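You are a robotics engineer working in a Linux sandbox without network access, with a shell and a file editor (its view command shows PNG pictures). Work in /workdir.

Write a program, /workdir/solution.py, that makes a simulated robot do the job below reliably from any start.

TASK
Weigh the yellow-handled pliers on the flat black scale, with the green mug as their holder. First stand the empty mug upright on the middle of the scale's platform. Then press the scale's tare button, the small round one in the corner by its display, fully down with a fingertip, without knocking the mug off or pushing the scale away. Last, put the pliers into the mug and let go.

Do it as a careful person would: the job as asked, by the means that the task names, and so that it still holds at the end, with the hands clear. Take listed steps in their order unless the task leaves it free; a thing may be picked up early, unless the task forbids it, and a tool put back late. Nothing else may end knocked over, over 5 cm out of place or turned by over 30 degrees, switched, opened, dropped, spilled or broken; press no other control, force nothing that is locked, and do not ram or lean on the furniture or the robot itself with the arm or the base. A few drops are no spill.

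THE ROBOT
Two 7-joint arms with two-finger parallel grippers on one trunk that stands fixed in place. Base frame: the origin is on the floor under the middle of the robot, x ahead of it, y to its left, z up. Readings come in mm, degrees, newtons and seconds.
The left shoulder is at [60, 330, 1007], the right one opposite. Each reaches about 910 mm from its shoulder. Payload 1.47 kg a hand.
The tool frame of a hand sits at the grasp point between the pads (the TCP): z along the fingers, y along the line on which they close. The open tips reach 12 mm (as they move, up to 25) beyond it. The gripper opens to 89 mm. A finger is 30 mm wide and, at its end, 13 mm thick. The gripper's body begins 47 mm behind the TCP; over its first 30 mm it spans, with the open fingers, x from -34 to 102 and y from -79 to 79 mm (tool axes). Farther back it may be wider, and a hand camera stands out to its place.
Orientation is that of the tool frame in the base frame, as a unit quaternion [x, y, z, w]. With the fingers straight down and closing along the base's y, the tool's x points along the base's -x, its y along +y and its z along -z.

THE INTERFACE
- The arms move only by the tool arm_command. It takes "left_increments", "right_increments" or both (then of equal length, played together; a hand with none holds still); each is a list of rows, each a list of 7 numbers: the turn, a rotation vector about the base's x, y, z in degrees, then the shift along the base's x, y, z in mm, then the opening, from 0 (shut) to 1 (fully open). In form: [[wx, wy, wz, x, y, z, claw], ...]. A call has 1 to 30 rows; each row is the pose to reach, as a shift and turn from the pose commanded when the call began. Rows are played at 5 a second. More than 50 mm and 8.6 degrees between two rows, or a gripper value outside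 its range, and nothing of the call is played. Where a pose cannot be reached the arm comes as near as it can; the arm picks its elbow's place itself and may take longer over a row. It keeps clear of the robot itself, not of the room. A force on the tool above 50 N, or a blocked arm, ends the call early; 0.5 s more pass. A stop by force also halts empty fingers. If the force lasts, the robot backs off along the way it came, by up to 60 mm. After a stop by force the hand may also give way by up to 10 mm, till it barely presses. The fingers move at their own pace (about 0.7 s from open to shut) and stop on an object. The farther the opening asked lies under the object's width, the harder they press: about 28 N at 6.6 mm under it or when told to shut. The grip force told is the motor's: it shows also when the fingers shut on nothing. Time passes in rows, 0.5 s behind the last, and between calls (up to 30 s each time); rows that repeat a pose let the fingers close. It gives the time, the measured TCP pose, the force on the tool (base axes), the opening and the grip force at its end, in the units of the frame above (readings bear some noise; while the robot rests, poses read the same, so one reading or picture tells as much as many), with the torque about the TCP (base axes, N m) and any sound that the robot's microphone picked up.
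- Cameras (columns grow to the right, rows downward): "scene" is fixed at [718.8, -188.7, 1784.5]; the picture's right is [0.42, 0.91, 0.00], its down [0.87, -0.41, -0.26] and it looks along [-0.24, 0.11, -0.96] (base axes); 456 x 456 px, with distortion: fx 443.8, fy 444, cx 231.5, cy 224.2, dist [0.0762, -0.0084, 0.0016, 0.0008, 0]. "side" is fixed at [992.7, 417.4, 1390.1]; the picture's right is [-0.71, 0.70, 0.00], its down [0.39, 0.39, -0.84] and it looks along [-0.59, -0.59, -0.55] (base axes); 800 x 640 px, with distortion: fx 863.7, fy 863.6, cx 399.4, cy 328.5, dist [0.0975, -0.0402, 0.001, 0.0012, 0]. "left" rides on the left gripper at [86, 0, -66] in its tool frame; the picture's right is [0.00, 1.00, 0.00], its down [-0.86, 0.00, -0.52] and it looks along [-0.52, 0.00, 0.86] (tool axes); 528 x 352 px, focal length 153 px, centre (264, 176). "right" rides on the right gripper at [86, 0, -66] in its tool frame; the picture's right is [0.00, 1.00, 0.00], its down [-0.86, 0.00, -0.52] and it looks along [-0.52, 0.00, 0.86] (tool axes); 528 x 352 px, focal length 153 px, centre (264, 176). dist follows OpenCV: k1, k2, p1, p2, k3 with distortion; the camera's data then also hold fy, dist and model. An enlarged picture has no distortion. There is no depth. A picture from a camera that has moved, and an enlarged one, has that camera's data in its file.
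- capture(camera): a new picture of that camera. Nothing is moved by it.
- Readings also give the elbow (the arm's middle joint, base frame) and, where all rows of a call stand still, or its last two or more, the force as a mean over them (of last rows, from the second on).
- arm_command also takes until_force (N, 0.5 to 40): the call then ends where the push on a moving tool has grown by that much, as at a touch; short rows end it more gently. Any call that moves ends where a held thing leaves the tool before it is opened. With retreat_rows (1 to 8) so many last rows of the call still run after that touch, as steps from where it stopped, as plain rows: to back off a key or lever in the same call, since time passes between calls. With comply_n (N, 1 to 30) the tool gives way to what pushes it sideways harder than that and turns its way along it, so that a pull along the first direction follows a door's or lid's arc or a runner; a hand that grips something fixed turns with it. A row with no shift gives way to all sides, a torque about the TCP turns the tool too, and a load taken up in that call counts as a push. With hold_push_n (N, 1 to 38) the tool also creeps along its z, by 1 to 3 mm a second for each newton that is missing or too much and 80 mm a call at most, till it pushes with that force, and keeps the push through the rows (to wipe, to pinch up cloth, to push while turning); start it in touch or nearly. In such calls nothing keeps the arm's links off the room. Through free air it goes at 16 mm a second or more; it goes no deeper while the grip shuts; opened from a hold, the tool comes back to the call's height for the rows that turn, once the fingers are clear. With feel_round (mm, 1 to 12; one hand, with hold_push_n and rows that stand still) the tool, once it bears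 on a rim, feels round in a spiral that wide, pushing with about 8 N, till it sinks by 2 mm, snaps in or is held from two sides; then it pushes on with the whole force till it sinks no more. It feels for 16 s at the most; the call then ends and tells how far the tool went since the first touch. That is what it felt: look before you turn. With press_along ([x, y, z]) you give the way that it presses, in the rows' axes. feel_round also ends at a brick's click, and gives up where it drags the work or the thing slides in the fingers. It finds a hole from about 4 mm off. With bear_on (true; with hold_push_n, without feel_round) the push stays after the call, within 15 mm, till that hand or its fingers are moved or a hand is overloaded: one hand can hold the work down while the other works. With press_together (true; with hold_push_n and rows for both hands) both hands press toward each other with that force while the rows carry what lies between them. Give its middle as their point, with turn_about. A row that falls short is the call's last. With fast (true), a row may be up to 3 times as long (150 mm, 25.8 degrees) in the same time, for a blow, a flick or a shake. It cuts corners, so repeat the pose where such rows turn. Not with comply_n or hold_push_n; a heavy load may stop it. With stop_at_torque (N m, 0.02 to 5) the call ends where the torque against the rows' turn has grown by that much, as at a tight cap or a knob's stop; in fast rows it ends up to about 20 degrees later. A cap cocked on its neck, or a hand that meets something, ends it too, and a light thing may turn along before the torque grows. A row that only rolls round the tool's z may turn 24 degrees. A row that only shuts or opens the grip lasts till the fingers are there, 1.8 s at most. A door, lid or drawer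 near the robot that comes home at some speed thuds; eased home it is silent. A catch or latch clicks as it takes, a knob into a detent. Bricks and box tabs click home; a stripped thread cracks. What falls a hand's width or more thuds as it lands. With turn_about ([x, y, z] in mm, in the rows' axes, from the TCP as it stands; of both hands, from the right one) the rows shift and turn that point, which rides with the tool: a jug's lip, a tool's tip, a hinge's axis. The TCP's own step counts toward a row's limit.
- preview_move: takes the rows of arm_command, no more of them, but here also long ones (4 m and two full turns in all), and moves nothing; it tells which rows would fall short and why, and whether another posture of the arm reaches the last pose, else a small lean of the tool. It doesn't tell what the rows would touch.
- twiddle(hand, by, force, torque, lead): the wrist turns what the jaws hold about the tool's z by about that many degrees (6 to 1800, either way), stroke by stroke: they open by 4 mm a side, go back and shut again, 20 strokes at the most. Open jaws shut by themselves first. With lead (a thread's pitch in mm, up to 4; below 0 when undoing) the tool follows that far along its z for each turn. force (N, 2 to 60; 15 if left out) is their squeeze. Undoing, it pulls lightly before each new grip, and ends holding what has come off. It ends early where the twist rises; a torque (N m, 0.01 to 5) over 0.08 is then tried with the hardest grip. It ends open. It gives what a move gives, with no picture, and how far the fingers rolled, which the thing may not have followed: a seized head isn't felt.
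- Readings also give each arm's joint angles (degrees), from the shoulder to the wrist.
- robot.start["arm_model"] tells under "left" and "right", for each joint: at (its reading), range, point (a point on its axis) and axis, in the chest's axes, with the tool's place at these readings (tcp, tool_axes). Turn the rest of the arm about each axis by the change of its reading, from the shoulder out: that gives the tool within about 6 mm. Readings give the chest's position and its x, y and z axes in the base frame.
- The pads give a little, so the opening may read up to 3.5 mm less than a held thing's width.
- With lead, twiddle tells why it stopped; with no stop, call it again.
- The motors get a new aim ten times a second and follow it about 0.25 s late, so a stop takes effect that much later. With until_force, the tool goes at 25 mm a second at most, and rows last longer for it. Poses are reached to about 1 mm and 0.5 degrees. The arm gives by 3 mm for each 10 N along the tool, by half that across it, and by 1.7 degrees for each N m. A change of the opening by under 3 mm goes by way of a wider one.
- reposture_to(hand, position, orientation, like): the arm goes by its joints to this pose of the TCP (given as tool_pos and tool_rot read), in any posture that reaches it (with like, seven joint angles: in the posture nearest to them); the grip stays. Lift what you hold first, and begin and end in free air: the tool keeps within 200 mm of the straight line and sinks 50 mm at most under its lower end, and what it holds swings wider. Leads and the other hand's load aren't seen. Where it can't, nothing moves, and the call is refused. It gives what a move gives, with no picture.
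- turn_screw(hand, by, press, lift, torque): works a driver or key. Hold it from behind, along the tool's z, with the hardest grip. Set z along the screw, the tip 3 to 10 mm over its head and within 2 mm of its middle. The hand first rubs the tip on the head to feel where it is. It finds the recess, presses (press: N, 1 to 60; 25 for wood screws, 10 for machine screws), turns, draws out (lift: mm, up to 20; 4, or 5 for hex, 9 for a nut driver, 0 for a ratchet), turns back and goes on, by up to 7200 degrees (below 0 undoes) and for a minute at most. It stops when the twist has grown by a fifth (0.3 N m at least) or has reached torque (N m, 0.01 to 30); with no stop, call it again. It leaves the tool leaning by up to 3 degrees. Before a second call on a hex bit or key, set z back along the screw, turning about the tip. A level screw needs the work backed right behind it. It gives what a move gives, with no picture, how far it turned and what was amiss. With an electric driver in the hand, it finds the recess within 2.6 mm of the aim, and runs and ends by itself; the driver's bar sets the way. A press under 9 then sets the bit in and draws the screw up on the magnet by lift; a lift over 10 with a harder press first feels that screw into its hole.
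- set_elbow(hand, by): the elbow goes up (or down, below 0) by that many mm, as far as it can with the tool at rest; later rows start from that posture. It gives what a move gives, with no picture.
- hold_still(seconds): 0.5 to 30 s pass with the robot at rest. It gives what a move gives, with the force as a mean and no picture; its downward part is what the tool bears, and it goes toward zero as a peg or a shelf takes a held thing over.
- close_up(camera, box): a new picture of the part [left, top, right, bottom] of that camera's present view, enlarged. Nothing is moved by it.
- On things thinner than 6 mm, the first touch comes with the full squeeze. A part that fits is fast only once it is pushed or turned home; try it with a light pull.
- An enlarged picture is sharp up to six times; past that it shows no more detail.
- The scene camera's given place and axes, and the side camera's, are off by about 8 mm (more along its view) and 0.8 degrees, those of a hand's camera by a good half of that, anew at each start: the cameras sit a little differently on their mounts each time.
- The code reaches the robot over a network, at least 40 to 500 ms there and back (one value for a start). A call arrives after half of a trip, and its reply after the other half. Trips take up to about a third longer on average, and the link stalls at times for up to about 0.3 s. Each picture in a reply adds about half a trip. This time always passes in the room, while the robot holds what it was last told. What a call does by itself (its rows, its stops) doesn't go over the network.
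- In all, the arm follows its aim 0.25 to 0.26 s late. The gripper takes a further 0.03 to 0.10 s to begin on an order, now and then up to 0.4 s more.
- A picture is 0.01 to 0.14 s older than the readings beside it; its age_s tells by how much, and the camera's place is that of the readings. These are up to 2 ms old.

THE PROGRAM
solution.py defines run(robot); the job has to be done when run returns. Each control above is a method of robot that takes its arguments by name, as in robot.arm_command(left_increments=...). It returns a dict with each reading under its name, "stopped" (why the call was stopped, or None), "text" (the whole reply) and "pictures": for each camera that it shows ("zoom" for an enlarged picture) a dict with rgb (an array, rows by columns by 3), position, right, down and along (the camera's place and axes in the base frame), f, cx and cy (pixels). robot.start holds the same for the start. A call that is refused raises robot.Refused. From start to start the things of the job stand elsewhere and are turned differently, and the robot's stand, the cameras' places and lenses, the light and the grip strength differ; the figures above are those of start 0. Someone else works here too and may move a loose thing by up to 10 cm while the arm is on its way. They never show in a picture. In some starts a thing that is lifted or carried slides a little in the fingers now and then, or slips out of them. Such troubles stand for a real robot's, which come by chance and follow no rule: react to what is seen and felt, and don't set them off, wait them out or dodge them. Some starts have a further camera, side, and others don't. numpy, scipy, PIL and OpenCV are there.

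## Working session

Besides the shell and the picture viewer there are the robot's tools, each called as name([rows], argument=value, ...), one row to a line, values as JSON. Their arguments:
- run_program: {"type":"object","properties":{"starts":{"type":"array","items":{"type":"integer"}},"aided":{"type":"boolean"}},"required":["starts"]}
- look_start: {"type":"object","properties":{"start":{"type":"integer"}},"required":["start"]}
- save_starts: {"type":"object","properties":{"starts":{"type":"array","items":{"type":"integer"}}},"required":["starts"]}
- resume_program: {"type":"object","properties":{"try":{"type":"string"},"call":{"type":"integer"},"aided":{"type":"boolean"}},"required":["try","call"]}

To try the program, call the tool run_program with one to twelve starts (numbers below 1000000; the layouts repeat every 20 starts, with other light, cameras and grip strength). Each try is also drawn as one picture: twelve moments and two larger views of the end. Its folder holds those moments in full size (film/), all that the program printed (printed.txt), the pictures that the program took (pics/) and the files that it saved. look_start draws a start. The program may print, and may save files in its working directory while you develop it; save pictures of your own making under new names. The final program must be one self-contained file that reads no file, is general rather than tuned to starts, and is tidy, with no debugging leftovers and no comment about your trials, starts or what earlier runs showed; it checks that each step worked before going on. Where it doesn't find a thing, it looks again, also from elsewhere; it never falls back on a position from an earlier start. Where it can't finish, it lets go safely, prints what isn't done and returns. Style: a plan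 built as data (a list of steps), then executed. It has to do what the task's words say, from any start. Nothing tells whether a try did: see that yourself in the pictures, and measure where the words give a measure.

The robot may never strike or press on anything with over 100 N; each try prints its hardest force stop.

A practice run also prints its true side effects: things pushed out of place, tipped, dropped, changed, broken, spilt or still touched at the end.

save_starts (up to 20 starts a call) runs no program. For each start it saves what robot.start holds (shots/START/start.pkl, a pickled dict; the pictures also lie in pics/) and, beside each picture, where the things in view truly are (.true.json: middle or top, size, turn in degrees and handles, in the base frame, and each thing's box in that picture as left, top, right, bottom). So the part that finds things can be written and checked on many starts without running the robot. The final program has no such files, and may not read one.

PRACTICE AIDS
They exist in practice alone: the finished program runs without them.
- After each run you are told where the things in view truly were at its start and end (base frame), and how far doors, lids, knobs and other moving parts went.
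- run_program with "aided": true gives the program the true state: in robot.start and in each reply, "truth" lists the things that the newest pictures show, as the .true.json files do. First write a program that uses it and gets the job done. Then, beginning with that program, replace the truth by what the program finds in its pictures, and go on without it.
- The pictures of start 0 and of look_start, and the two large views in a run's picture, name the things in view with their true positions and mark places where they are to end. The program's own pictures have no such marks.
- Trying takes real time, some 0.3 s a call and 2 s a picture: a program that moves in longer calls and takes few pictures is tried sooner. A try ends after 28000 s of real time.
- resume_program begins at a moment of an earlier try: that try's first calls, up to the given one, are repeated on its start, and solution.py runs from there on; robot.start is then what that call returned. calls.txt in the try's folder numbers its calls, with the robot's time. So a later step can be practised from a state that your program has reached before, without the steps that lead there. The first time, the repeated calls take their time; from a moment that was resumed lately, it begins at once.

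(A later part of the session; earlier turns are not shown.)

View /workdir/dev/m0.png

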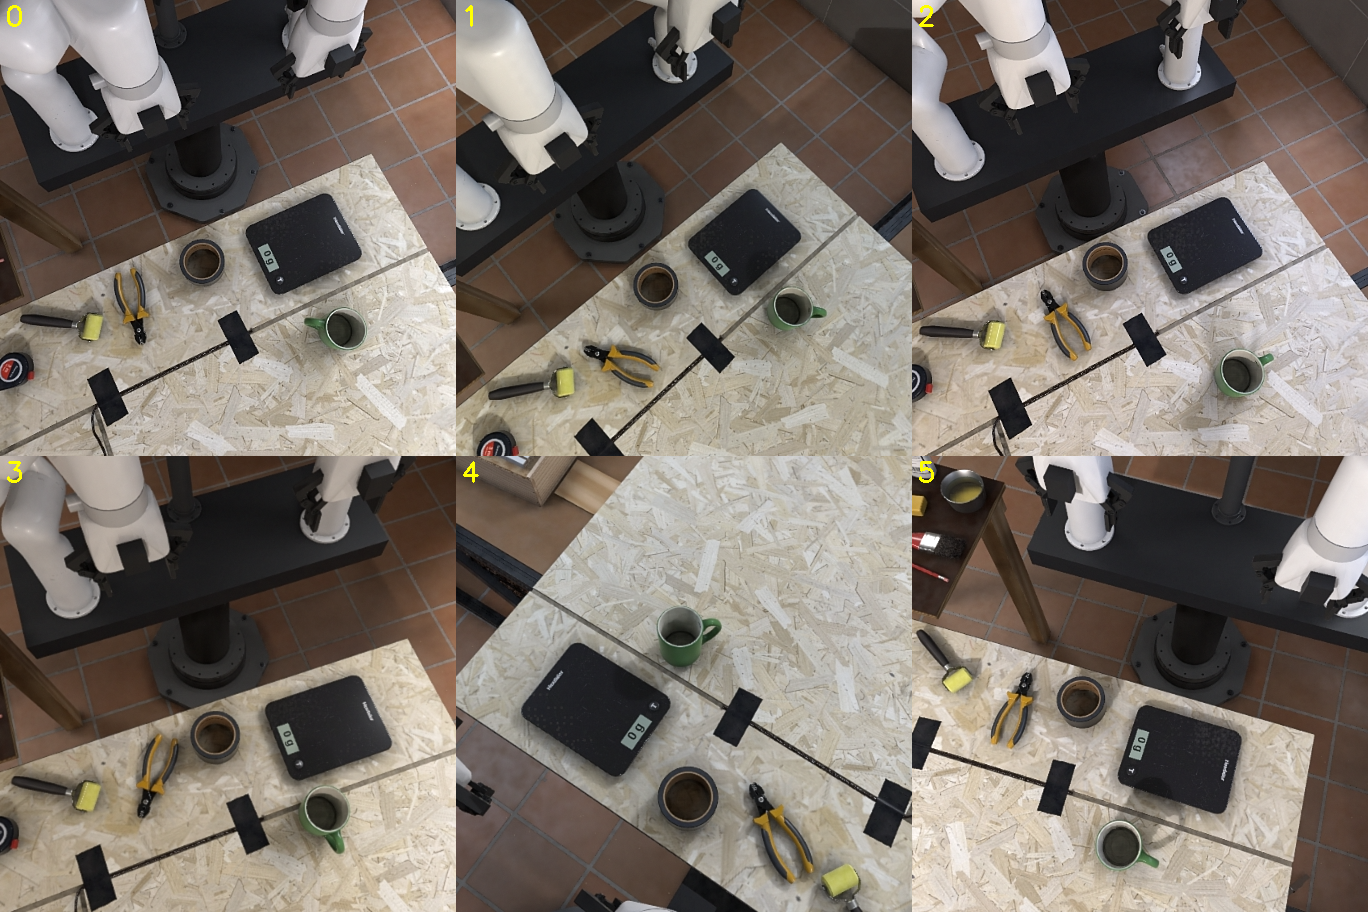

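View /workdir/dev/m6.png

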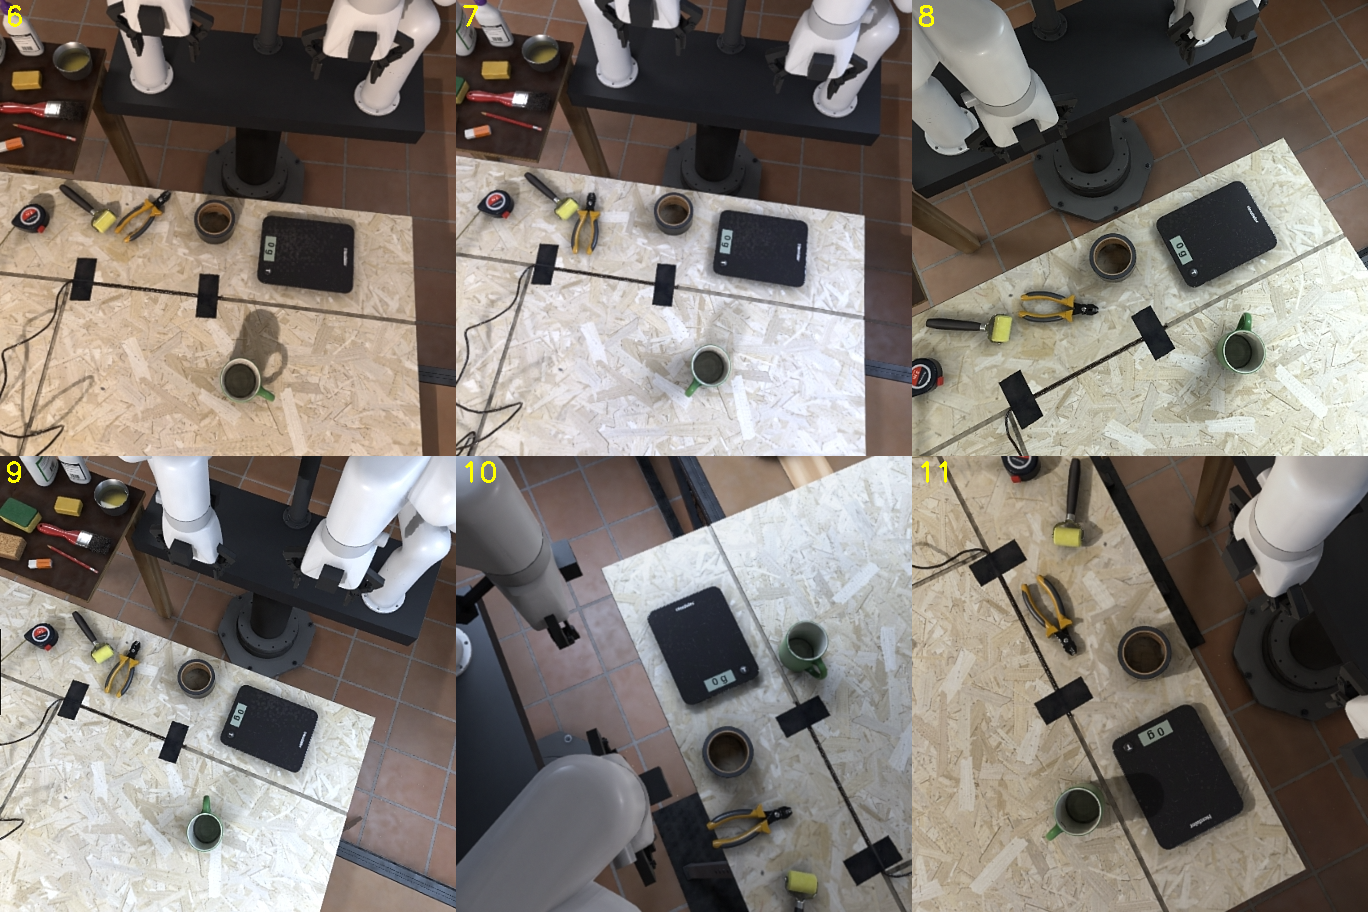

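View /workdir/dev/m12.png

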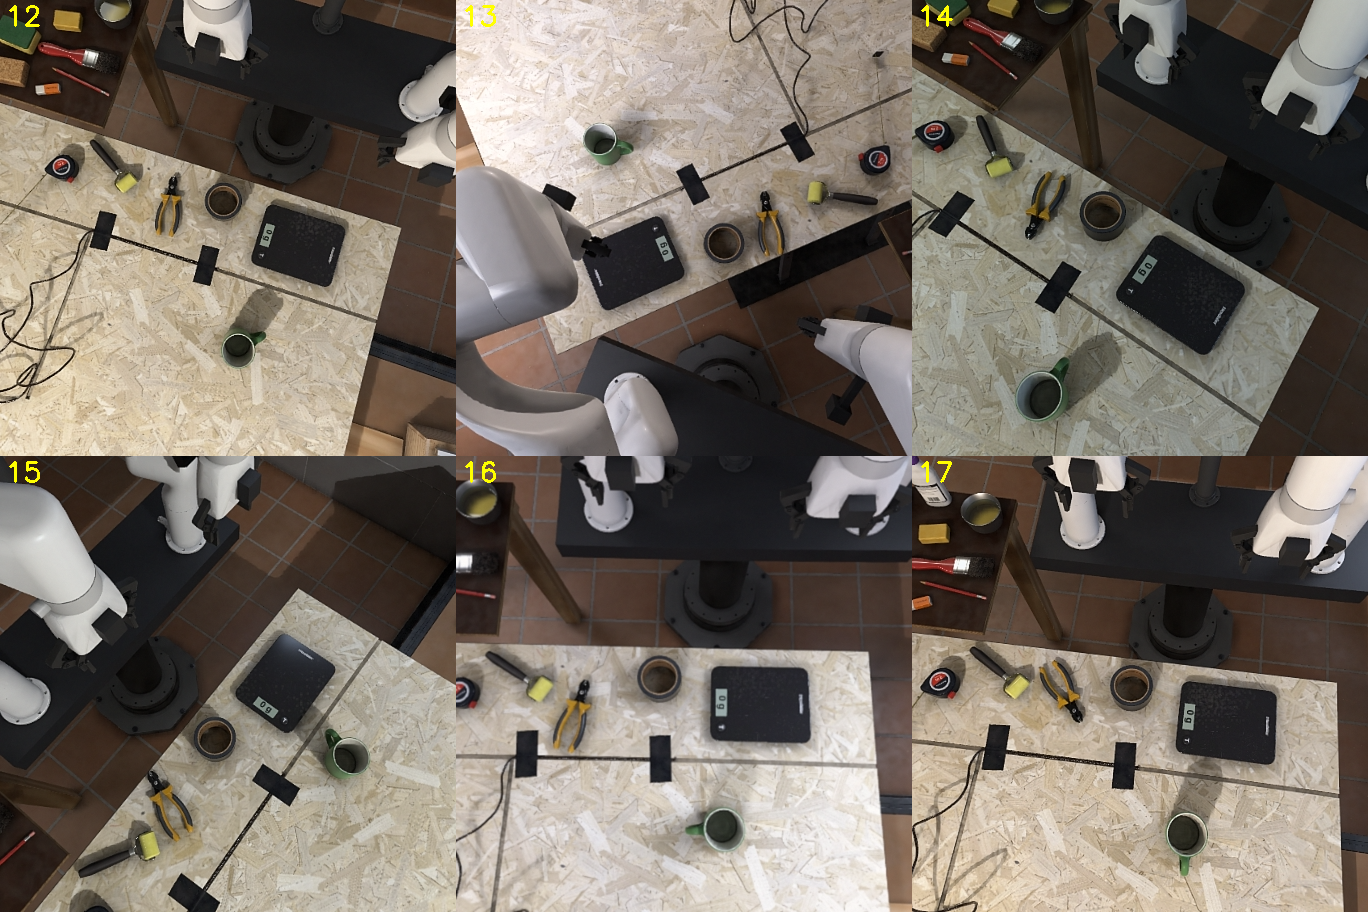

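```bash
cd /workdir; cat > solution.py <<'E'
import numpy as np, pickle, time
def run(robot):
    s=robot.start
    print(s.keys())
    print(s.get('truth'))
    t=time.time()
    r=robot.close_up(camera='scene',box=[100,255,190,355]); print(r['text']); print({k:(v.shape if k=='rgb' else v) for k,v in r['pictures']['zoom'].items()}, time.time()-t)
    r=robot.close_up(camera='scene',box=[295,290,375,370]); print({k:(v.shape if k=='rgb' else v) for k,v in r['pictures']['zoom'].items()}, time.time()-t)
    r=robot.close_up(camera='scene',box=[240,180,370,310]); print({k:(v.shape if k=='rgb' else v) for k,v in r['pictures']['zoom'].items()}, time.time()-t)
    r=robot.close_up(camera='side',box=[140,290,290,400]); print({k:(v.shape if k=='rgb' else v) for k,v in r['pictures']['zoom'].items()}, time.time()-t)
    r=robot.close_up(camera='scene',box=[0,0,456,456]); print({k:(v.shape if k=='rgb' else v) for k,v in r['pictures']['zoom'].items()}, time.time()-t)
    rows=[[0,0,0,200*i/8,-180*i/8,-170*i/8,1] for i in range(1,9)]
    r=robot.preview_move(right_increments=rows); print(r)
    r=robot.arm_command(right_increments=rows); print(r['text'], list(r['pictures']), list(r), time.time()-t)
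    r=robot.capture(camera='right'); print(r['text'], list(r), time.time()-t)
    r=robot.close_up(camera='right',box=[200,100,328,260]); print({k:(v.shape if k=='rgb' else v) for k,v in r['pictures']['zoom'].items()}, time.time()-t)
    r=robot.close_up(camera='right',box=[100,100,428,352]); print({k:(v.shape if k=='rgb' else v) for k,v in r['pictures']['zoom'].items()}, time.time()-t)
    r=robot.arm_command(right_increments=[[0,0,0,0,0,0,0]]*3); print(r['text'], list(r['pictures']), time.time()-t)
    r=robot.capture(camera='right')
    r=robot.close_up(camera='side',box=[100,100,400,400])
    rows=[[0,0,0,50*i,0,0,1] for i in range(1,9)]
    r=robot.preview_move(right_increments=rows); print(r)
    r=robot.hold_still(seconds=1); print(r['text'])
E
```

```text
(no output)
```

run_program(starts=[0])

```text
start 0: the program ran to its end; ended at 7 s after 15 calls; force stops 0; side effects: none; picture: runs/002_start0/film.png
truly, at the start (base frame, mm): mug middle [767.0, 13.0, 847.0], turned -127.0 degrees; kitchen scale pan top [580.0, 68.0, 818.0], turned 0.0 degrees; kitchen scale tare button middle [635.0, -36.0, 819.0], slid to -0.0 (shut 0.0, open 2.0); pliers middle [553.0, -356.0, 808.0], turned 172.0 degrees; duct tape roll middle [532.0, -174.0, 825.0], turned -52.0 degrees; kitchen scale middle [580.0, 50.0, 809.0], turned 0.0 degrees; pliers handle middle [546.0, -331.0, 809.0], turned to 0.0 degrees (shut 0.0, open 28.0)
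truly, at the end (base frame, mm): mug middle [767.0, 13.0, 847.0], turned -127.0 degrees; kitchen scale pan top [580.0, 68.0, 818.0], turned 0.0 degrees; kitchen scale tare button middle [635.0, -36.0, 819.0], slid to -0.0 (shut 0.0, open 2.0); pliers middle [553.0, -356.0, 808.0], turned 172.0 degrees; pliers handle middle [546.0, -331.0, 809.0], turned to 0.0 degrees (shut 0.0, open 28.0); roller wheel middle [558.0, -439.0, 816.0], turned to -0.2 degrees (shut 0.0, open 360.0); duct tape roll middle [532.0, -174.0, 825.0], turned -52.0 degrees; seam roller middle [519.0, -501.0, 812.0], turned -122.0 degrees; tape strip middle [699.0, -460.0, 800.0], turned -86.0 degrees; tape strip middle [705.0, -168.0, 800.0], turned -87.0 degrees; tape release button middle [596.0, -582.0, 817.0], slid to -0.0 (shut 0.0, open 3.0); tape measure middle [573.0, -609.0, 817.0], turned -21.0 degrees; measuring tape middle [610.0, -651.0, 817.0], slid to 44.0 (shut 0.0, open 50.0); measuring tape middle [657.0, -669.0, 817.0], slid to 50.0 (shut 0.0, open 50.0); kitchen scale middle [580.0, 50.0, 809.0], turned 0.0 degrees; measuring tape middle [704.0, -687.0, 817.0], slid to 50.0 (shut 0.0, open 50.0)
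truly, parts that move: kitchen scale tare button slides from 0 (shut) to 2 (open) mm: -0 at the start, -0 to -0 on the way, -0 at the end; pliers handle turns from 0 (shut) to 28 (open) degrees: 0 at the start, 0 to 0 on the way, 0 at the end; roller wheel turns from 0 (shut) to 360 (open) degrees: -0.2 at the start, -0.2 to -0.2 on the way, -0.2 at the end; tape release button slides from 0 (shut) to 3 (open) mm: -0 at the start, -0 to -0 on the way, -0 at the end; measuring tape slides from 0 (shut) to 50 (open) mm: 44 at the start, 44 to 50 on the way, 50 at the end
': array([ 0.8569, -0.0009,  0.5155]), 'along': array([ 0.5155,  0.0011, -0.8569]), 'f': 335.7, 'cx': 264.0, 'cy': 167.2, 'age_s': 0.032, 'rgb': (352, 528, 3)} 6.840002536773682
{'position': array([ 467.2, -341.9, 1025.6]), 'right': array([3.e-04, 1.e+00, 1.e-03]), 'down': array([ 8.565e-01, -8.000e-04,  5.161e-01]), 'along': array([ 5.161e-01,  7.000e-04, -8.565e-01]), 'f': 213.2, 'cx': 264.0, 'cy': 106.2, 'age_s': 0.029, 'rgb': (352, 528, 3)} 7.366041660308838
time: 5.3
left_tool_pos: [371.3, 123.6, 1114.9]
left_tool_rot: [0.0, 1.0, 0.0, 0.0]
left_ft_force: [0.9, -0.7, -0.3]
left_mean force: [0.17, 0.26, -0.1]
left_moment: [-0.02, 0.02, -0.01]
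left_finger_gap: 88.8
left_finger_force: 0.0
left_joint angles: [55.6, -20.6, -17.4, 112.2, -6.0, 87.6, -140.5]
left_elbow: [38.4, 385.4, 1297.6]
right_tool_pos: [554.1, -343.0, 959.9]
right_tool_rot: [0.0, 1.0, 0.0, 0.0]
right_ft_force: [-0.2, -0.4, 0.5]
right_mean force: [0.05, -0.07, 0.15]
right_moment: [0.03, 0.02, -0.01]
right_finger_gap: 0.0
right_finger_force: 22.7
right_joint angles: [110.4, -15.8, -106.1, 111.6, -16.8, 64.9, -169.0]
right_elbow: [140.8, -400.3, 1287.3]
right joints allow a turn about the tool's z of: [350.0, -30.0]
chest position: [0.2, 0.0, 1006.9]
chest axes: [[1.0, 0.0, 0.0], [0.0, 1.0, 0.0], [0.0, 0.0, 1.0]] [] 8.840004444122314
{'stopped': None, 'text': 'right hand would fall short: row 5, 6, 7, 8 (row 5: joint 7 at its end (1 is at the shoulder); short by 52.0 mm and 0.0 degrees; no clear posture reaches the last pose from here)', 'right hand would fall short': 'row 5, 6, 7, 8 (row 5: joint 7 at its end (1 is at the shoulder); short by 52.0 mm and 0.0 degrees; no clear posture reaches the last pose from here)', 'pictures': {}}
time: 7.1
left_tool_pos: [371.3, 123.6, 1114.9]
left_tool_rot: [0.0, 1.0, 0.0, 0.0]
left_ft_force: [-0.2, -0.2, 0.0]
left_mean force: [-0.02, 0.12, -0.02]
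left_moment: [-0.02, -0.01, -0.03]
left_finger_gap: 88.8
left_finger_force: 0.0
left_joint angles: [55.6, -20.6, -17.4, 112.2, -6.0, 87.6, -140.5]
left_elbow: [38.4, 385.4, 1297.6]
right_tool_pos: [554.1, -343.0, 959.9]
right_tool_rot: [0.0, 1.0, 0.0, 0.0]
right_ft_force: [-0.4, 0.3, -1.0]
right_mean force: [-0.3, 0.23, 0.28]
right_moment: [-0.01, 0.01, 0.02]
right_finger_gap: 0.0
right_finger_force: 22.7
right_joint angles: [110.4, -15.8, -106.1, 111.6, -16.8, 64.9, -169.0]
right_elbow: [140.8, -400.3, 1287.3]
chest position: [0.2, 0.0, 1006.9]
chest axes: [[1.0, 0.0, 0.0], [0.0, 1.0, 0.0], [0.0, 0.0, 1.0]]
```

```bash
cd /workdir; ls -R runs/002_start0 | head -60; cut -c1-420 runs/002_start0/printed.txt | grep -v '^left_' | head -70; cat runs/002_start0/calls.txt | cut -c1-150
```

```text
runs/002_start0:
calls.txt
film
film.png
pics
printed.txt
solution.py

runs/002_start0/film:
00_0s.png
01_0s.png
02_0s.png
03_5s.png
04_5s.png
05_5s.png
06_5s.png
07_5s.png
08_5s.png
09_7s.png
10_7s.png
11_7s.png

runs/002_start0/pics:
000_left.json
000_left.png
000_right.json
000_right.png
000_scene.json
000_scene.png
000_side.json
000_side.png
001_zoom.json
001_zoom.png
002_zoom.json
002_zoom.png
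003_zoom.json
003_zoom.png
004_zoom.json
004_zoom.png
005_zoom.json
005_zoom.png
008_right.json
008_right.png
009_zoom.json
009_zoom.png
010_zoom.json
010_zoom.png
013_right.json
013_right.png
014_zoom.json
014_zoom.png
dict_keys(['stopped', 'text', 'time', 'left_tool_pos', 'left_tool_rot', 'left_ft_force', 'left_moment', 'left_finger_gap', 'left_finger_force', 'left_joint angles', 'left_elbow', 'right_tool_pos', 'right_tool_rot', 'right_ft_force', 'right_moment', 'right_finger_gap', 'right_finger_force', 'right_joint angles', 'right_elbow', 'chest position', 'chest axes', 'pictures', 'arm_model'])
None
4.60 times; it has an f, cx and cy of its own
{'position': array([ 718.8, -188.7, 1784.5]), 'right': array([0.422 , 0.9066, 0.    ]), 'down': array([ 0.8744, -0.407 , -0.2641]), 'along': array([-0.2395,  0.1115, -0.9645]), 'f': 2041.6, 'cx': 623.3, 'cy': -140.7, 'age_s': 0.019, 'rgb': (456, 456, 3)} 0.8363690376281738
{'position': array([ 718.8, -188.7, 1784.5]), 'right': array([0.422 , 0.9066, 0.    ]), 'down': array([ 0.8744, -0.407 , -0.2641]), 'along': array([-0.2395,  0.1115, -0.9645]), 'f': 2555.6, 'cx': -361.7, 'cy': -374.1, 'age_s': 0.043, 'rgb': (456, 456, 3)} 1.370788812637329
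{'position': array([ 718.8, -188.7, 1784.5]), 'right': array([0.422 , 0.9066, 0.    ]), 'down': array([ 0.8744, -0.407 , -0.2641]), 'along': array([-0.2395,  0.1115, -0.9645]), 'f': 1561.6, 'cx': -28.7, 'cy': 155.2, 'age_s': 0.023, 'rgb': (456, 456, 3)} 1.8928873538970947
{'position': array([ 992.7,  417.4, 1390.1]), 'right': array([-0.7106,  0.7036,  0.    ]), 'down': array([ 0.3852,  0.389 , -0.8368]), 'along': array([-0.5888, -0.5947, -0.5474]), 'f': 4657.8, 'cx': 1388.8, 'cy': 231.3, 'age_s': 0.051, 'rgb': (640, 800, 3)} 2.929384708404541
{'position': array([ 718.8, -188.7, 1784.5]), 'right': array([0.422 , 0.9066, 0.    ]), 'down': array([ 0.8744, -0.407 , -0.2641]), 'along': array([-0.2395,  0.1115, -0.9645]), 'f': 452.1, 'cx': 231.5, 'cy': 224.8, 'age_s': 0.047, 'rgb': (456, 456, 3)} 3.4579896926879883
{'stopped': None, 'text': 'every row is in reach', 'every row is in reach': '', 'pictures': {}}
time: 3.1
right_tool_pos: [554.4, -342.7, 960.1]
right_tool_rot: [0.0, 1.0, 0.001, -0.001]
right_ft_force: [-0.7, -0.5, 0.7]
right_moment: [-0.01, 0.0, 0.0]
right_finger_gap: 88.9
right_finger_force: 0.1
right_joint angles: [110.6, -15.9, -106.3, 111.4, -16.8, 65.0, -169.0]
right_elbow: [136.5, -400.9, 1287.0]
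right joints allow a turn about the tool's z of: [350.0, -30.0]
chest position: [0.2, 0.1, 1006.9]
chest axes: [[1.0, 0.0, 0.0], [0.0, 1.0, -0.0001], [0.0, 0.0001, 1.0]] [] ['stopped', 'text', 'time', 'left_tool_pos', 'left_tool_rot', 'left_ft_force', 'left_moment', 'left_finger_gap', 'left_finger_force', 'left_joint angles', 'left_elbow', 'right_tool_pos', 'right_tool_rot', 'right_ft_force', 'right_moment', 'right_finger_gap', 'right_finger_force', 'right_joint angles', 'right_elbow', "right joints allow a turn a
taken ['stopped', 'text', 'taken', 'pictures'] 6.418025255203247
{'position': array([ 467.3, -341.9, 1025.6]), 'right': array([2.0e-04, 1.0e+00, 1.3e-03]), 'down': array([ 0.8569, -0.0009,  0.5155]), 'along': array([ 0.5155,  0.0011, -0.8569]), 'f': 335.7, 'cx': 264.0, 'cy': 167.2, 'age_s': 0.032, 'rgb': (352, 528, 3)} 6.840002536773682
{'position': array([ 467.2, -341.9, 1025.6]), 'right': array([3.e-04, 1.e+00, 1.e-03]), 'down': array([ 8.565e-01, -8.000e-04,  5.161e-01]), 'along': array([ 5.161e-01,  7.000e-04, -8.565e-01]), 'f': 213.2, 'cx': 264.0, 'cy': 106.2, 'age_s': 0.029, 'rgb': (352, 528, 3)} 7.366041660308838
time: 5.3
right_tool_pos: [554.1, -343.0, 959.9]
right_tool_rot: [0.0, 1.0, 0.0, 0.0]
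right_ft_force: [-0.2, -0.4, 0.5]
right_mean force: [0.05, -0.07, 0.15]
right_moment: [0.03, 0.02, -0.01]
right_finger_gap: 0.0
right_finger_force: 22.7
right_joint angles: [110.4, -15.8, -106.1, 111.6, -16.8, 64.9, -169.0]
right_elbow: [140.8, -400.3, 1287.3]
right joints allow a turn about the tool's z of: [350.0, -30.0]
chest position: [0.2, 0.0, 1006.9]
chest axes: [[1.0, 0.0, 0.0], [0.0, 1.0, 0.0], [0.0, 0.0, 1.0]] [] 8.840004444122314
{'stopped': None, 'text': 'right hand would fall short: row 5, 6, 7, 8 (row 5: joint 7 at its end (1 is at the shoulder); short by 52.0 mm and 0.0 degrees; no clear posture reaches the last pose from here)', 'right hand would fall short': 'row 5, 6, 7, 8 (row 5: joint 7 at its end (1 is at the shoulder); short by 52.0 mm and 0.0 degrees; no clear posture reaches the last pose from here)', 'pictures': {}}
time: 7.1
right_tool_pos: [554.1, -343.0, 959.9]
right_tool_rot: [0.0, 1.0, 0.0, 0.0]
right_ft_force: [-0.4, 0.3, -1.0]
right_mean force: [-0.3, 0.23, 0.28]
right_moment: [-0.01, 0.01, 0.02]
right_finger_gap: 0.0
right_finger_force: 22.7
right_joint angles: [110.4, -15.8, -106.1, 111.6, -16.8, 64.9, -169.0]
right_elbow: [140.8, -400.3, 1287.3]
chest position: [0.2, 0.0, 1006.9]
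chest axes: [[1.0, 0.0, 0.0], [0.0, 1.0, 0.0], [0.0, 0.0, 1.0]]
1 0.1 s close_up
2 0.2 s close_up
3 0.3 s close_up
4 0.3 s close_up
5 0.5 s close_up
6 0.5 s preview_move
7 3.1 s arm_command
8 3.2 s capture
9 3.3 s close_up
10 3.5 s close_up
11 5.3 s arm_command
12 5.3 s capture
13 5.4 s close_up
14 5.5 s preview_move
15 7.1 s hold_still
```

```bash
cd /workdir; cat > dev/tile.py <<'E'
import sys, cv2, numpy as np
out=sys.argv[1]; ncol=int(sys.argv[2]); H=int(sys.argv[3])
ims=[cv2.imread(f) for f in sys.argv[4:]]
ims=[cv2.resize(i,(int(i.shape[1]*H/i.shape[0]),H),interpolation=cv2.INTER_AREA if i.shape[0]>H else cv2.INTER_CUBIC) for i in ims]
rows=[np.hstack(ims[k:k+ncol]) for k in range(0,len(ims),ncol)]
W=max(r.shape[1] for r in rows)
cv2.imwrite(out,np.vstack([np.pad(r,((0,0),(0,W-r.shape[1]),(0,0))) for r in rows]))
E
P=runs/002_start0/pics; python3 dev/tile.py dev/t.png 3 400 $P/001_zoom.png $P/002_zoom.png $P/003_zoom.png $P/004_zoom.png $P/008_right.png $P/009_zoom.png $P/013_right.png $P/014_zoom.png
```

```text
(no output)
```

View /workdir/dev/t.png

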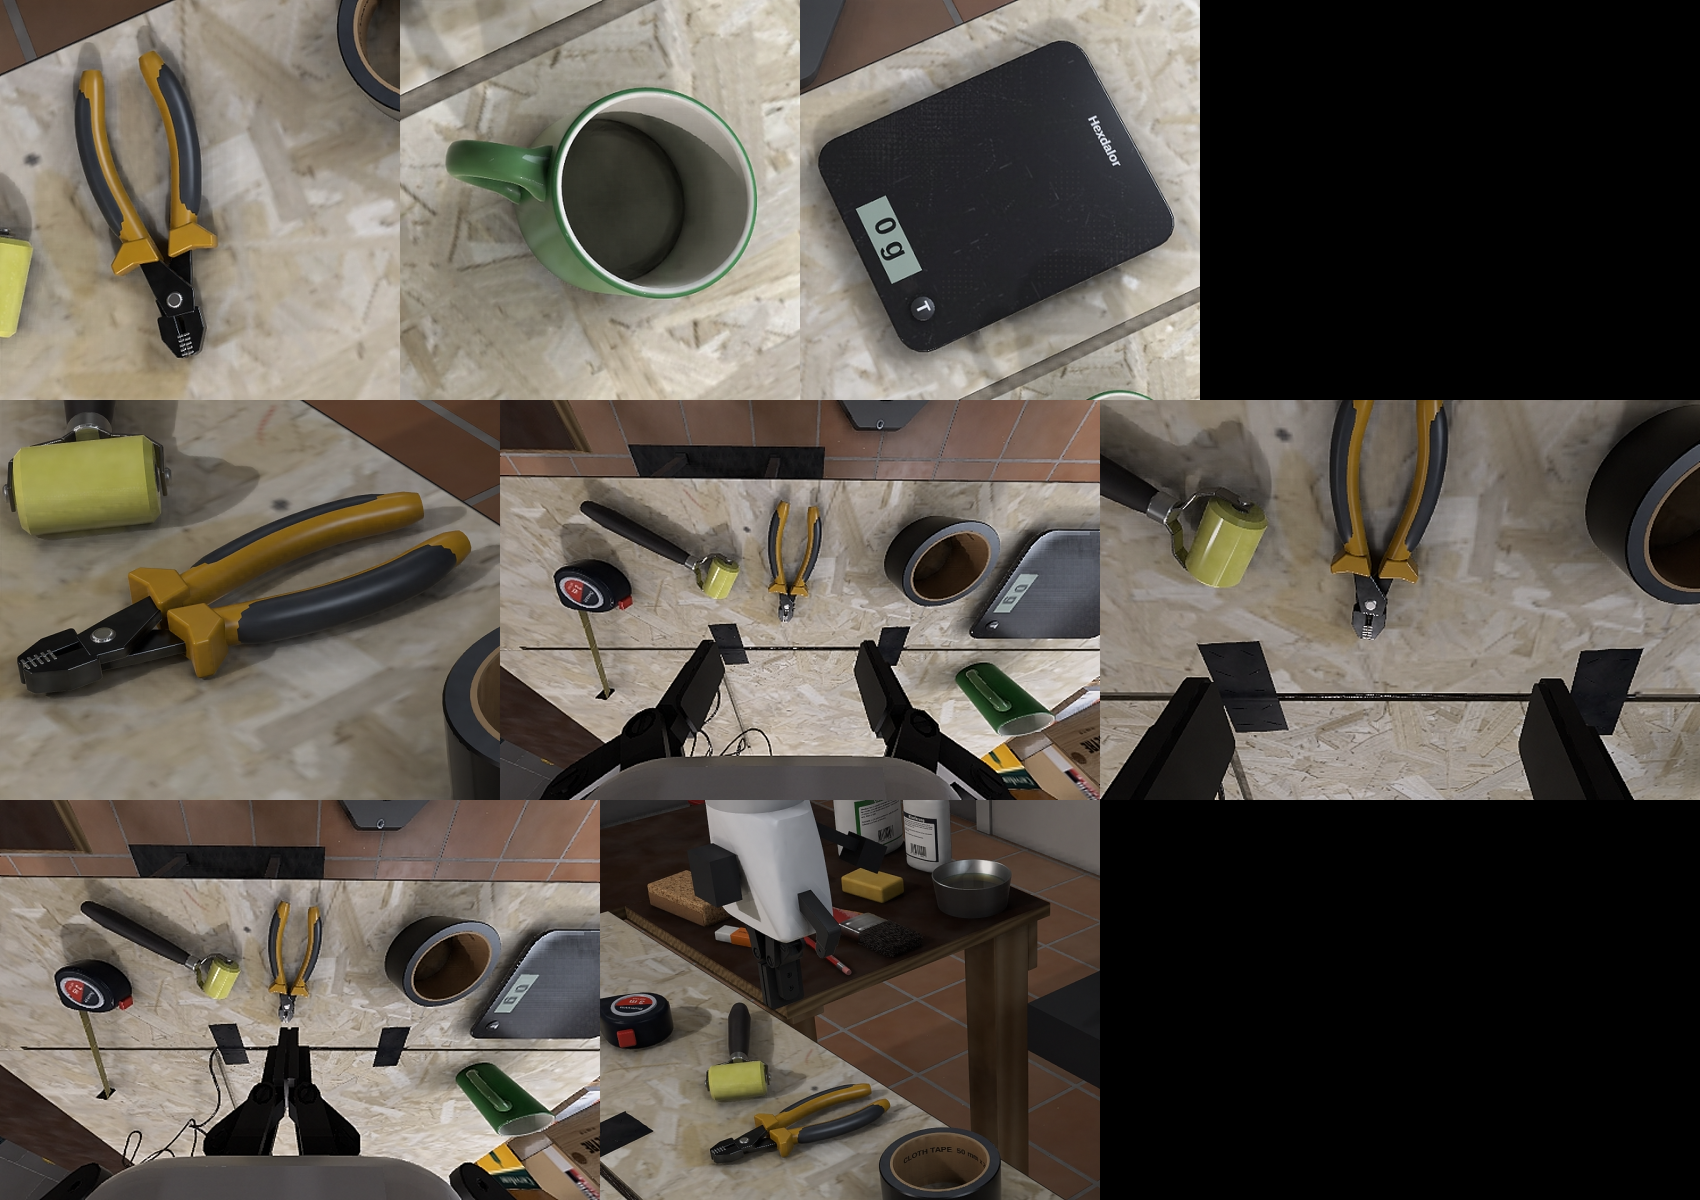

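```bash
cd /workdir; cat > dev/kin0.py <<'E'
import pickle, numpy as np
from scipy.spatial.transform import Rotation as Rot
d=pickle.load(open('shots/0/start.pkl','rb'))
def fk(m,q):
    R=np.eye(3); t=np.zeros(3); pts=[];ax=[]
    for p,a,q0,qi in zip(m['point'],m['axis'],m['at'],q):
        p=np.array(p);a=np.array(a);a=a/np.linalg.norm(a)
        pts.append(R@p+t); ax.append(R@a)
        Ri=Rot.from_rotvec(a*np.radians(qi-q0)).as_matrix()
        t=t+R@(p-Ri@p); R=R@Ri
    return R@np.array(m['tcp'])+t, R@np.array(m['tool_axes']).T, np.array(pts),np.array(ax)
np.set_printoptions(precision=2,suppress=True)
for h in('left','right'):
    m=d['arm_model'][h]
    p,R,pts,ax=fk(m,np.zeros(7)); print(h,p,R,pts,ax,sep='\n')
p,R,pts,ax=fk(d['arm_model']['right'],[110.4, -15.8, -106.1, 111.6, -16.8, 64.9, -169.0]); print(p+[0,0,1007],R,pts[3]+[0,0,1007])
for q4 in (140,150,155,157,160,170,180):
    p,R,pts,ax=fk(d['arm_model']['right'],[0,0,0,q4,0,0,0]); print(q4,np.linalg.norm(pts[5]-pts[1]))
E
python3 dev/kin0.py
```

```text
left
[-41.01 329.97 882.33]
[[-1.  0.  0.]
 [-0. -1. -0.]
 [ 0. -0.  1.]]
[[ 60.   330.     0.  ]
 [ 60.   330.     0.  ]
 [ 60.04 330.   293.01]
 [112.48 329.97 292.95]
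 [ 34.92 330.   635.52]
 [ 34.92 330.   635.52]
 [-41.01 329.98 732.53]]
[[ 0.  0. -1.]
 [-0.  1.  0.]
 [-0.  0. -1.]
 [-0.  1.  0.]
 [-0.  0. -1.]
 [-0.  1.  0.]
 [-0.  0. -1.]]
right
[ -41.1  -330.04  882.33]
[[-1. -0. -0.]
 [ 0. -1. -0.]
 [-0. -0.  1.]]
[[  60.   -330.      0.  ]
 [  60.   -330.      0.  ]
 [  60.   -330.01  293.  ]
 [ 112.46 -329.99  293.  ]
 [  34.88 -329.99  635.53]
 [  34.88 -329.99  635.53]
 [ -41.08 -329.97  732.53]]
[[ 0.  0.  1.]
 [-0.  1.  0.]
 [ 0. -0.  1.]
 [ 0.  1.  0.]
 [-0.  0.  1.]
 [ 0.  1. -0.]
 [-0. -0.  1.]]
[ 554.12 -342.59  960.02] [[-1. -0. -0.]
 [-0.  1. -0.]
 [ 0. -0. -1.]] [ 139.93 -400.31 1284.98]
140 341.665943100778
150 293.016489904887
155 267.95980418779163
157 257.8233713444463
160 242.51357205079006
170 190.83998106713054
180 139.14114620326552
```

```bash
cd /workdir; cat > dev/lib0.py <<'E'
import numpy as np, pickle, cv2
from scipy.spatial.transform import Rotation
np.set_printoptions(precision=1,suppress=True)
UP=np.array([0,0,1.])
def heading(a): return np.array([np.cos(np.radians(a)),np.sin(np.radians(a)),0.])
def bearing(v): return np.degrees(np.arctan2(v[1],v[0]))
def wrap(a,about=0.): return (a-about+180)%360-180+about
def tool_axes(yaw,pitch):
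    f=heading(yaw); s,c=np.sin(np.radians(pitch)),np.cos(np.radians(pitch))
    z=f*s-UP*c; x=f*c+UP*s
    return np.column_stack([x,np.cross(z,x),z])
def pose_of(p,yaw,pitch): return np.array([*p,yaw,pitch],float)
class Arm:
    def __init__(s,rig,name):
        s.rig=rig; s.name=name; st=rig.robot.start; m=st['arm_model'][name]
        s.shoulder=np.array(st['chest position'])+np.array(m['point'][1])@np.array(st['chest axes'])
        sign=-np.sign(np.dot(m['axis'][6],m['tool_axes'][2]))
        s.yaw=bearing(s.position-s.shoulder)+sign*m['at'][6]
        s.opening=1.
    def read(s,k): return s.rig.state[f'{s.name}_{k}']
    @property
    def position(s): return np.array(s.read('tool_pos'))
    @property
    def axes(s): return Rotation.from_quat(s.read('tool_rot')).as_matrix()
    @property
    def pose(s):
        R=s.axes; yaw=wrap(bearing(R[:,1])+90,s.yaw)
        return pose_of(s.position,yaw,np.degrees(np.arctan2(R[2,0],-R[2,2])))
    def radial(s,p): return bearing(np.asarray(p)[:2]-s.shoulder[:2])
    def stretch(s,pose):
        z=tool_axes(*pose[3:])[:,2]; v=pose[:3]-247*z-s.shoulder; a=v@z
        return np.hypot(a,np.linalg.norm(v-a*z)-76)
    def row(s,pose,opening):
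        return [*Rotation.from_matrix(tool_axes(*pose[3:])@s.axes.T).as_rotvec(degrees=True),*(pose[:3]-s.position),opening]
    def track(s,way,mm,deg):
        out=[];a=s.pose
        for b in way:
            d=b-a; n=max(1,int(np.ceil(max(np.linalg.norm(d[:3])/mm,np.hypot(*d[3:])/deg))))
            out+=[a+d*i/n for i in range(1,n+1)]; a=b
        return out
    def preview(s,*way):
        r=s.rig.robot.preview_move(**{s.name+'_increments':[s.row(p,s.opening) for p in s.track(way,150,30)]})
        return r['text']
    def move(s,*way,mm=40,deg=7.5,**opt):
        t=s.track(way,mm,deg)
        while t:
            part,t=t[:20],t[20:]
            r=s.rig.call('arm_command',**{s.name+'_increments':[s.row(p,s.opening) for p in part]},**opt)
            s.yaw=part[-1][3]
            if r['stopped']: break
        print(s.name,'t',r['time'],'to',way[-1],'err',s.pose-way[-1],'q',r[s.name+'_joint angles'],'F',s.read('ft_force'),'gap',s.read('finger_gap'),r['stopped'],[k for k in r if k not in s.rig.robot.start and 'joints allow' not in k])
        return r
    def grip(s,o):
        s.opening=o
        r=s.rig.call('arm_command',**{s.name+'_increments':[[0,0,0,0,0,0,o]]*2})
        print('grip',o,s.read('finger_gap'),s.read('finger_force'),s.read('ft_force'),r['stopped'])
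    def weigh(s):
        r=s.rig.call('hold_still',seconds=1); print('weigh',s.read('mean force'),s.read('moment'),s.read('finger_gap'),s.read('finger_force'))
class Rig:
    def __init__(s,robot):
        s.robot=robot; s.state=dict(robot.start); s.truth={}; s.log=[]; s.note(robot.start)
        s.arms={n:Arm(s,n) for n in('left','right')}
        for c,p in robot.start['pictures'].items(): s.log.append(dict(cam=c,tag='start',pic=p,truth=dict(s.truth),state=s.lite()))
    def lite(s): return {k:v for k,v in s.state.items() if k not in('pictures','text','truth','arm_model')}
    def note(s,r):
        t=r.get('truth') or []
        if isinstance(t,dict): t=t['things']
        for x in t: s.truth[x['name']]=x
    def call(s,name,**k):
        r=getattr(s.robot,name)(**k); s.state.update(r); s.note(r); return r
    def shot(s,cam,tag,box=None):
        r=s.call('capture',camera=cam) if box is None else s.call('close_up',camera=cam,box=[int(b) for b in box])
        p=r['pictures'][cam if box is None else 'zoom']
        s.log.append(dict(cam=cam,tag=tag,pic=p,truth=dict(s.truth),state=s.lite())); return p
    def zoom(s,cam,tag,centre,radius):
        p=s.robot.start['pictures'][cam]
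        P,R=np.array(p['position']),np.array([p['right'],p['down'],p['along']])
        if cam in s.arms:
            a=s.arms[cam]; st=s.robot.start
            A0=Rotation.from_quat(st[cam+'_tool_rot']).as_matrix(); D=a.axes@A0.T
            P=a.position+D@(P-st[cam+'_tool_pos']); R=R@D.T
        c=R@(np.array(centre)-P); u=p['f']*c[:2]/c[2]+[p['cx'],p['cy']]; r=p['f']*radius/c[2]
        h,w=p['rgb'].shape[:2]
        b=np.clip([u[0]-r,u[1]-r,u[0]+r,u[1]+r],0,[w,h,w,h])
        if b[2]-b[0]<10 or b[3]-b[1]<10: return
        return s.shot(cam,tag,b)
    def save(s): pickle.dump(s.log,open('log.pkl','wb'))
def mug_truth(rig):
    t=rig.truth['mug']; c=np.array(t['centre']); h=np.array(t['handles'][0]); a=bearing(h-c)
    c=c-19*heading(a); c[2]=t['foot_top_z'][1]; return c,a
HANDLE=np.array([(r,w,z) for r,z in[(42,-8),(52,-6),(62,-8),(72,-16),(77,-30),(75,-45),(68,-58),(55,-70),(42,-76)] for w in(-7,7)],float)
def box_gap(P,lo,hi): return np.linalg.norm(np.maximum(np.maximum(lo-P,P-hi),0),axis=1).min()
def mug_grasps(rig,rim,handle):
    out=[]
    H=HANDLE@Rotation.from_euler('z',handle,degrees=True).as_matrix().T
    for arm in rig.arms.values():
        for pitch in range(0,65,5):
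            s,c=np.sin(np.radians(pitch)),np.cos(np.radians(pitch))
            dmax=min(28,(41-39*s)/c)
            for depth in (dmax,dmax*.66,dmax*.33):
              for off in range(-90,91,5):
                pose=pose_of(rim-depth*UP,arm.radial(rim)+off,pitch)
                margin=649-arm.stretch(pose)
                if margin<3: continue
                P=(H+depth*UP)@tool_axes(*pose[3:]); P[:,1]=abs(P[:,1])
                gap=min(box_gap(P,[-15,37,-99],[15,99,14]),box_gap(P,[-34,0,-200],[102,99,-47]))
                if gap<3: continue
                score=min(gap,15)+min(margin,40)*.4+min(depth,20)*.6-pitch*.05-abs(off)*.03
                out.append((score,arm,pose,gap,margin,depth))
    return sorted(out,key=lambda o:-o[0])
E
cat > dev/exp1.py <<'E'
def run(robot):
    rig=Rig(robot)
    try: job(rig)
    finally: rig.save()
def job(rig):
    T=rig.truth
    rim,ha=mug_truth(rig); pan=np.array(T['kitchen scale pan']['top']); btn=np.array(T['kitchen scale tare button']['handles'][0])
    pl=np.array(T['pliers']['centre'])
    mid=(rim+pan+pl)/3; mid[2]=800
    park={}
    for n,a in rig.arms.items():
        sg=1 if n=='left' else -1
        b=a.radial(mid)+sg*35
        park[n]=pose_of(a.shoulder+370*heading(b)+120*UP,b,15)
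    for n,a in rig.arms.items():
        rig.zoom(n,'cal',mid,300)
        b=a.radial(mid)+(12 if n=='left' else -12)
        p=a.shoulder+520*heading(b)+30*UP
        a.move(pose_of(p,b+np.sign(a.pose[3]-b)*100,0)); rig.shot(n,'cal'); rig.zoom(n,'cal',mid,250)
        a.move(pose_of(p,b,40)); rig.shot(n,'cal'); rig.zoom(n,'cal',mid,250)
        a.move(park[n]); rig.zoom(n,'cal',mid,300)
    rig.shot('scene','cal'); rig.zoom('scene','cal',mid,280); rig.zoom('scene','mug',rim,110); rig.zoom('scene','scale',pan,160); rig.zoom('scene','pliers',pl,110)
    rig.zoom('side','cal',mid,280)
    rim,ha=mug_truth(rig)
    for tries in range(2):
        G=mug_grasps(rig,rim,ha); print([(round(g[0],1),g[1].name,g[2],round(g[3]),round(g[4]),round(g[5])) for g in G[:2]])
        _,a,g,*_=G[0]; z=tool_axes(*g[3:])[:,2]
        pre=g-np.r_[z*70,0,0]; hi=pre+[0,0,70,0,0]
        print(a.preview(hi,pre,g))
        a.move(hi,pre); rig.shot(a.name,'mug_pre'); rig.zoom(a.name,'mug_pre',rim,100); rig.shot('scene','mug_pre')
        r2,h2=mug_truth(rig)
        if np.linalg.norm(r2-rim)<3: break
        print('MUG MOVED',rim,r2,ha,h2); rim,ha=r2,h2; a.move(hi,park[a.name])
    a.move(g,mm=10,until_force=6); rig.shot(a.name,'mug_at'); a.weigh()
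    a.grip(0.5); a.weigh()
    up=g+[0,0,40,0,0]; a.move(up,mm=10); a.weigh(); rig.shot(a.name,'mug_held'); rig.shot('side','mug_held')
    print(T['mug'])
    yaws=[a.radial(pan)+o for o in sorted(range(-60,61,10),key=abs) if abs(wrap(ha+a.radial(pan)+o-g[3]-bearing(btn-pan)))>50]
    put=pose_of([*pan[:2],g[2]+18],yaws[0],g[4])
    a.move(put+[0,0,22,0,0],mm=25,deg=5); a.weigh(); rig.shot(a.name,'mug_over'); rig.zoom('scene','mug_over',pan,180)
    print(T['mug'],T['kitchen scale pan'])
    a.move(put+[0,0,-6,0,0],mm=2,until_force=4); a.weigh()
    a.grip(1); p=a.pose; z=tool_axes(*p[3:])[:,2]
    a.move(p-np.r_[z*70,0,0],mm=15); rig.shot(a.name,'mug_put'); rig.zoom(a.name,'mug_put',pan+95*UP,100)
    print(T['mug'])
    btn=np.array(T['kitchen scale tare button']['handles'][0])
    away=bearing(btn-pan); rad=a.radial(btn)
    yaw=min([wrap(away,rad),wrap(away+60,rad),wrap(away-60,rad)],key=lambda y:abs(y-rad))
    over=pose_of(btn+150*UP,yaw,0)
    a.move(a.pose+[0,0,30,0,0],over); rig.shot(a.name,'btn'); rig.zoom(a.name,'btn',btn,90); rig.zoom('scene','btn',btn,150)
    a.grip(0)
    a.move(pose_of(btn+40*UP,yaw,0)); rig.shot(a.name,'btn_near'); rig.zoom('side','btn_near',btn,150); a.weigh()
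    a.move(pose_of(btn+10*UP,yaw,0),mm=1,until_force=2); a.weigh(); rig.shot('side','btn_down'); print(T['kitchen scale tare button'])
    a.move(a.pose-[0,0,6,0,0],mm=.5,until_force=8); a.weigh(); rig.zoom('side','btn_down',btn,100); print(T['kitchen scale tare button'])
    a.move(over); a.grip(1); a.move(park[a.name]); rig.zoom('scene','tared',pan,160); rig.shot('scene','tared')
    a=min(rig.arms.values(),key=lambda a:np.linalg.norm(a.shoulder-pl))
    for tries in range(2):
        t=T['pliers']; pl=np.array(t['centre']); ax=t['yaw']+AX
        g=pose_of(pl+ALONG*heading(ax)+SIDE*heading(ax+90),wrap(ax,a.radial(pl)),0); g[2]=800+21
        pre=g+[0,0,80,0,0]; print(a.preview(pre+[0,0,100,0,0],pre,g))
        a.move(pre+[0,0,100,0,0],pre); rig.shot(a.name,'pl_pre'); rig.zoom(a.name,'pl_pre',pl,100)
        if np.linalg.norm(np.array(T['pliers']['centre'])-pl)<3: break
        print('PLIERS MOVED',pl,T['pliers'])
    a.grip(.85); a.move(g,mm=10,until_force=5); rig.shot(a.name,'pl_at'); a.weigh()
    a.grip(.2); a.weigh(); rig.shot(a.name,'pl_grip')
    a.move(g+[0,0,70,0,0],mm=10); a.weigh(); rig.shot(a.name,'pl_held'); rig.zoom('side','pl_held',a.position,130); print(T['pliers'])
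    rim,ha=mug_truth(rig); yaw=a.radial(rim); R=tool_axes(yaw,75)
    top=pose_of(rim+20*UP+115*R[:,0],yaw,75)
    midp=(top+g)/2; midp[2]=top[2]; lift=g.copy(); lift[2]=960
    print(a.preview(lift,top))
    a.move(lift,top,mm=25,deg=5); a.weigh(); rig.shot(a.name,'pl_over'); rig.zoom('side','pl_over',a.position-50*UP,180); rig.zoom('scene','pl_over',rim,180); print(T['pliers'])
    a.move(top+np.r_[-15*heading(yaw)-120*UP,0,0],mm=4,until_force=3); a.weigh(); rig.shot(a.name,'pl_in'); rig.zoom('side','pl_in',rim,180); print(T['pliers'])
    a.grip(.75); a.grip(1); p=a.pose
    a.move(p-np.r_[R[:,2]*70,0,0],mm=15); rig.shot(a.name,'done'); a.move(a.pose+[0,0,100,0,0],park[a.name]); rig.zoom('scene','done',pan,160); rig.zoom('side','done',rim,180); print(T['pliers'],T['mug'])
AX=6.5; ALONG=33; SIDE=-5
E
cat > dev/plgeo.py <<'E'
import sys; sys.path.insert(0,'dev')
from lib0 import *
import json
im=cv2.imread('runs/002_start0/pics/009_zoom.png')
def ortho(f,z,c,half,res,ang=0):
    p=json.load(open(f+'.json')); im=cv2.imread(f+'.png')
    g=np.arange(-half,half,res); U,V=np.meshgrid(g,-g)
    P=np.array([*c,z])+U[...,None]*heading(ang)+V[...,None]*heading(ang+90)
    C=(P-p['position'])@np.array([p['right'],p['down'],p['along']]).T
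    o=cv2.remap(im,(p['f']*C[...,0]/C[...,2]+p['cx']).astype('f4'),(p['f']*C[...,1]/C[...,2]+p['cy']).astype('f4'),cv2.INTER_CUBIC)
    for k in range(0,len(g),int(20/res)): o[k,::4]=255;o[::4,k]=255
    return o
cv2.imwrite('dev/t.png',np.hstack([ortho('runs/002_start0/pics/001_zoom',809,(553,-356),100,.25,172),ortho('runs/002_start0/pics/010_zoom',809,(553,-356),100,.25,172)]))
E
python3 dev/plgeo.py
```

```text
(no output)
```

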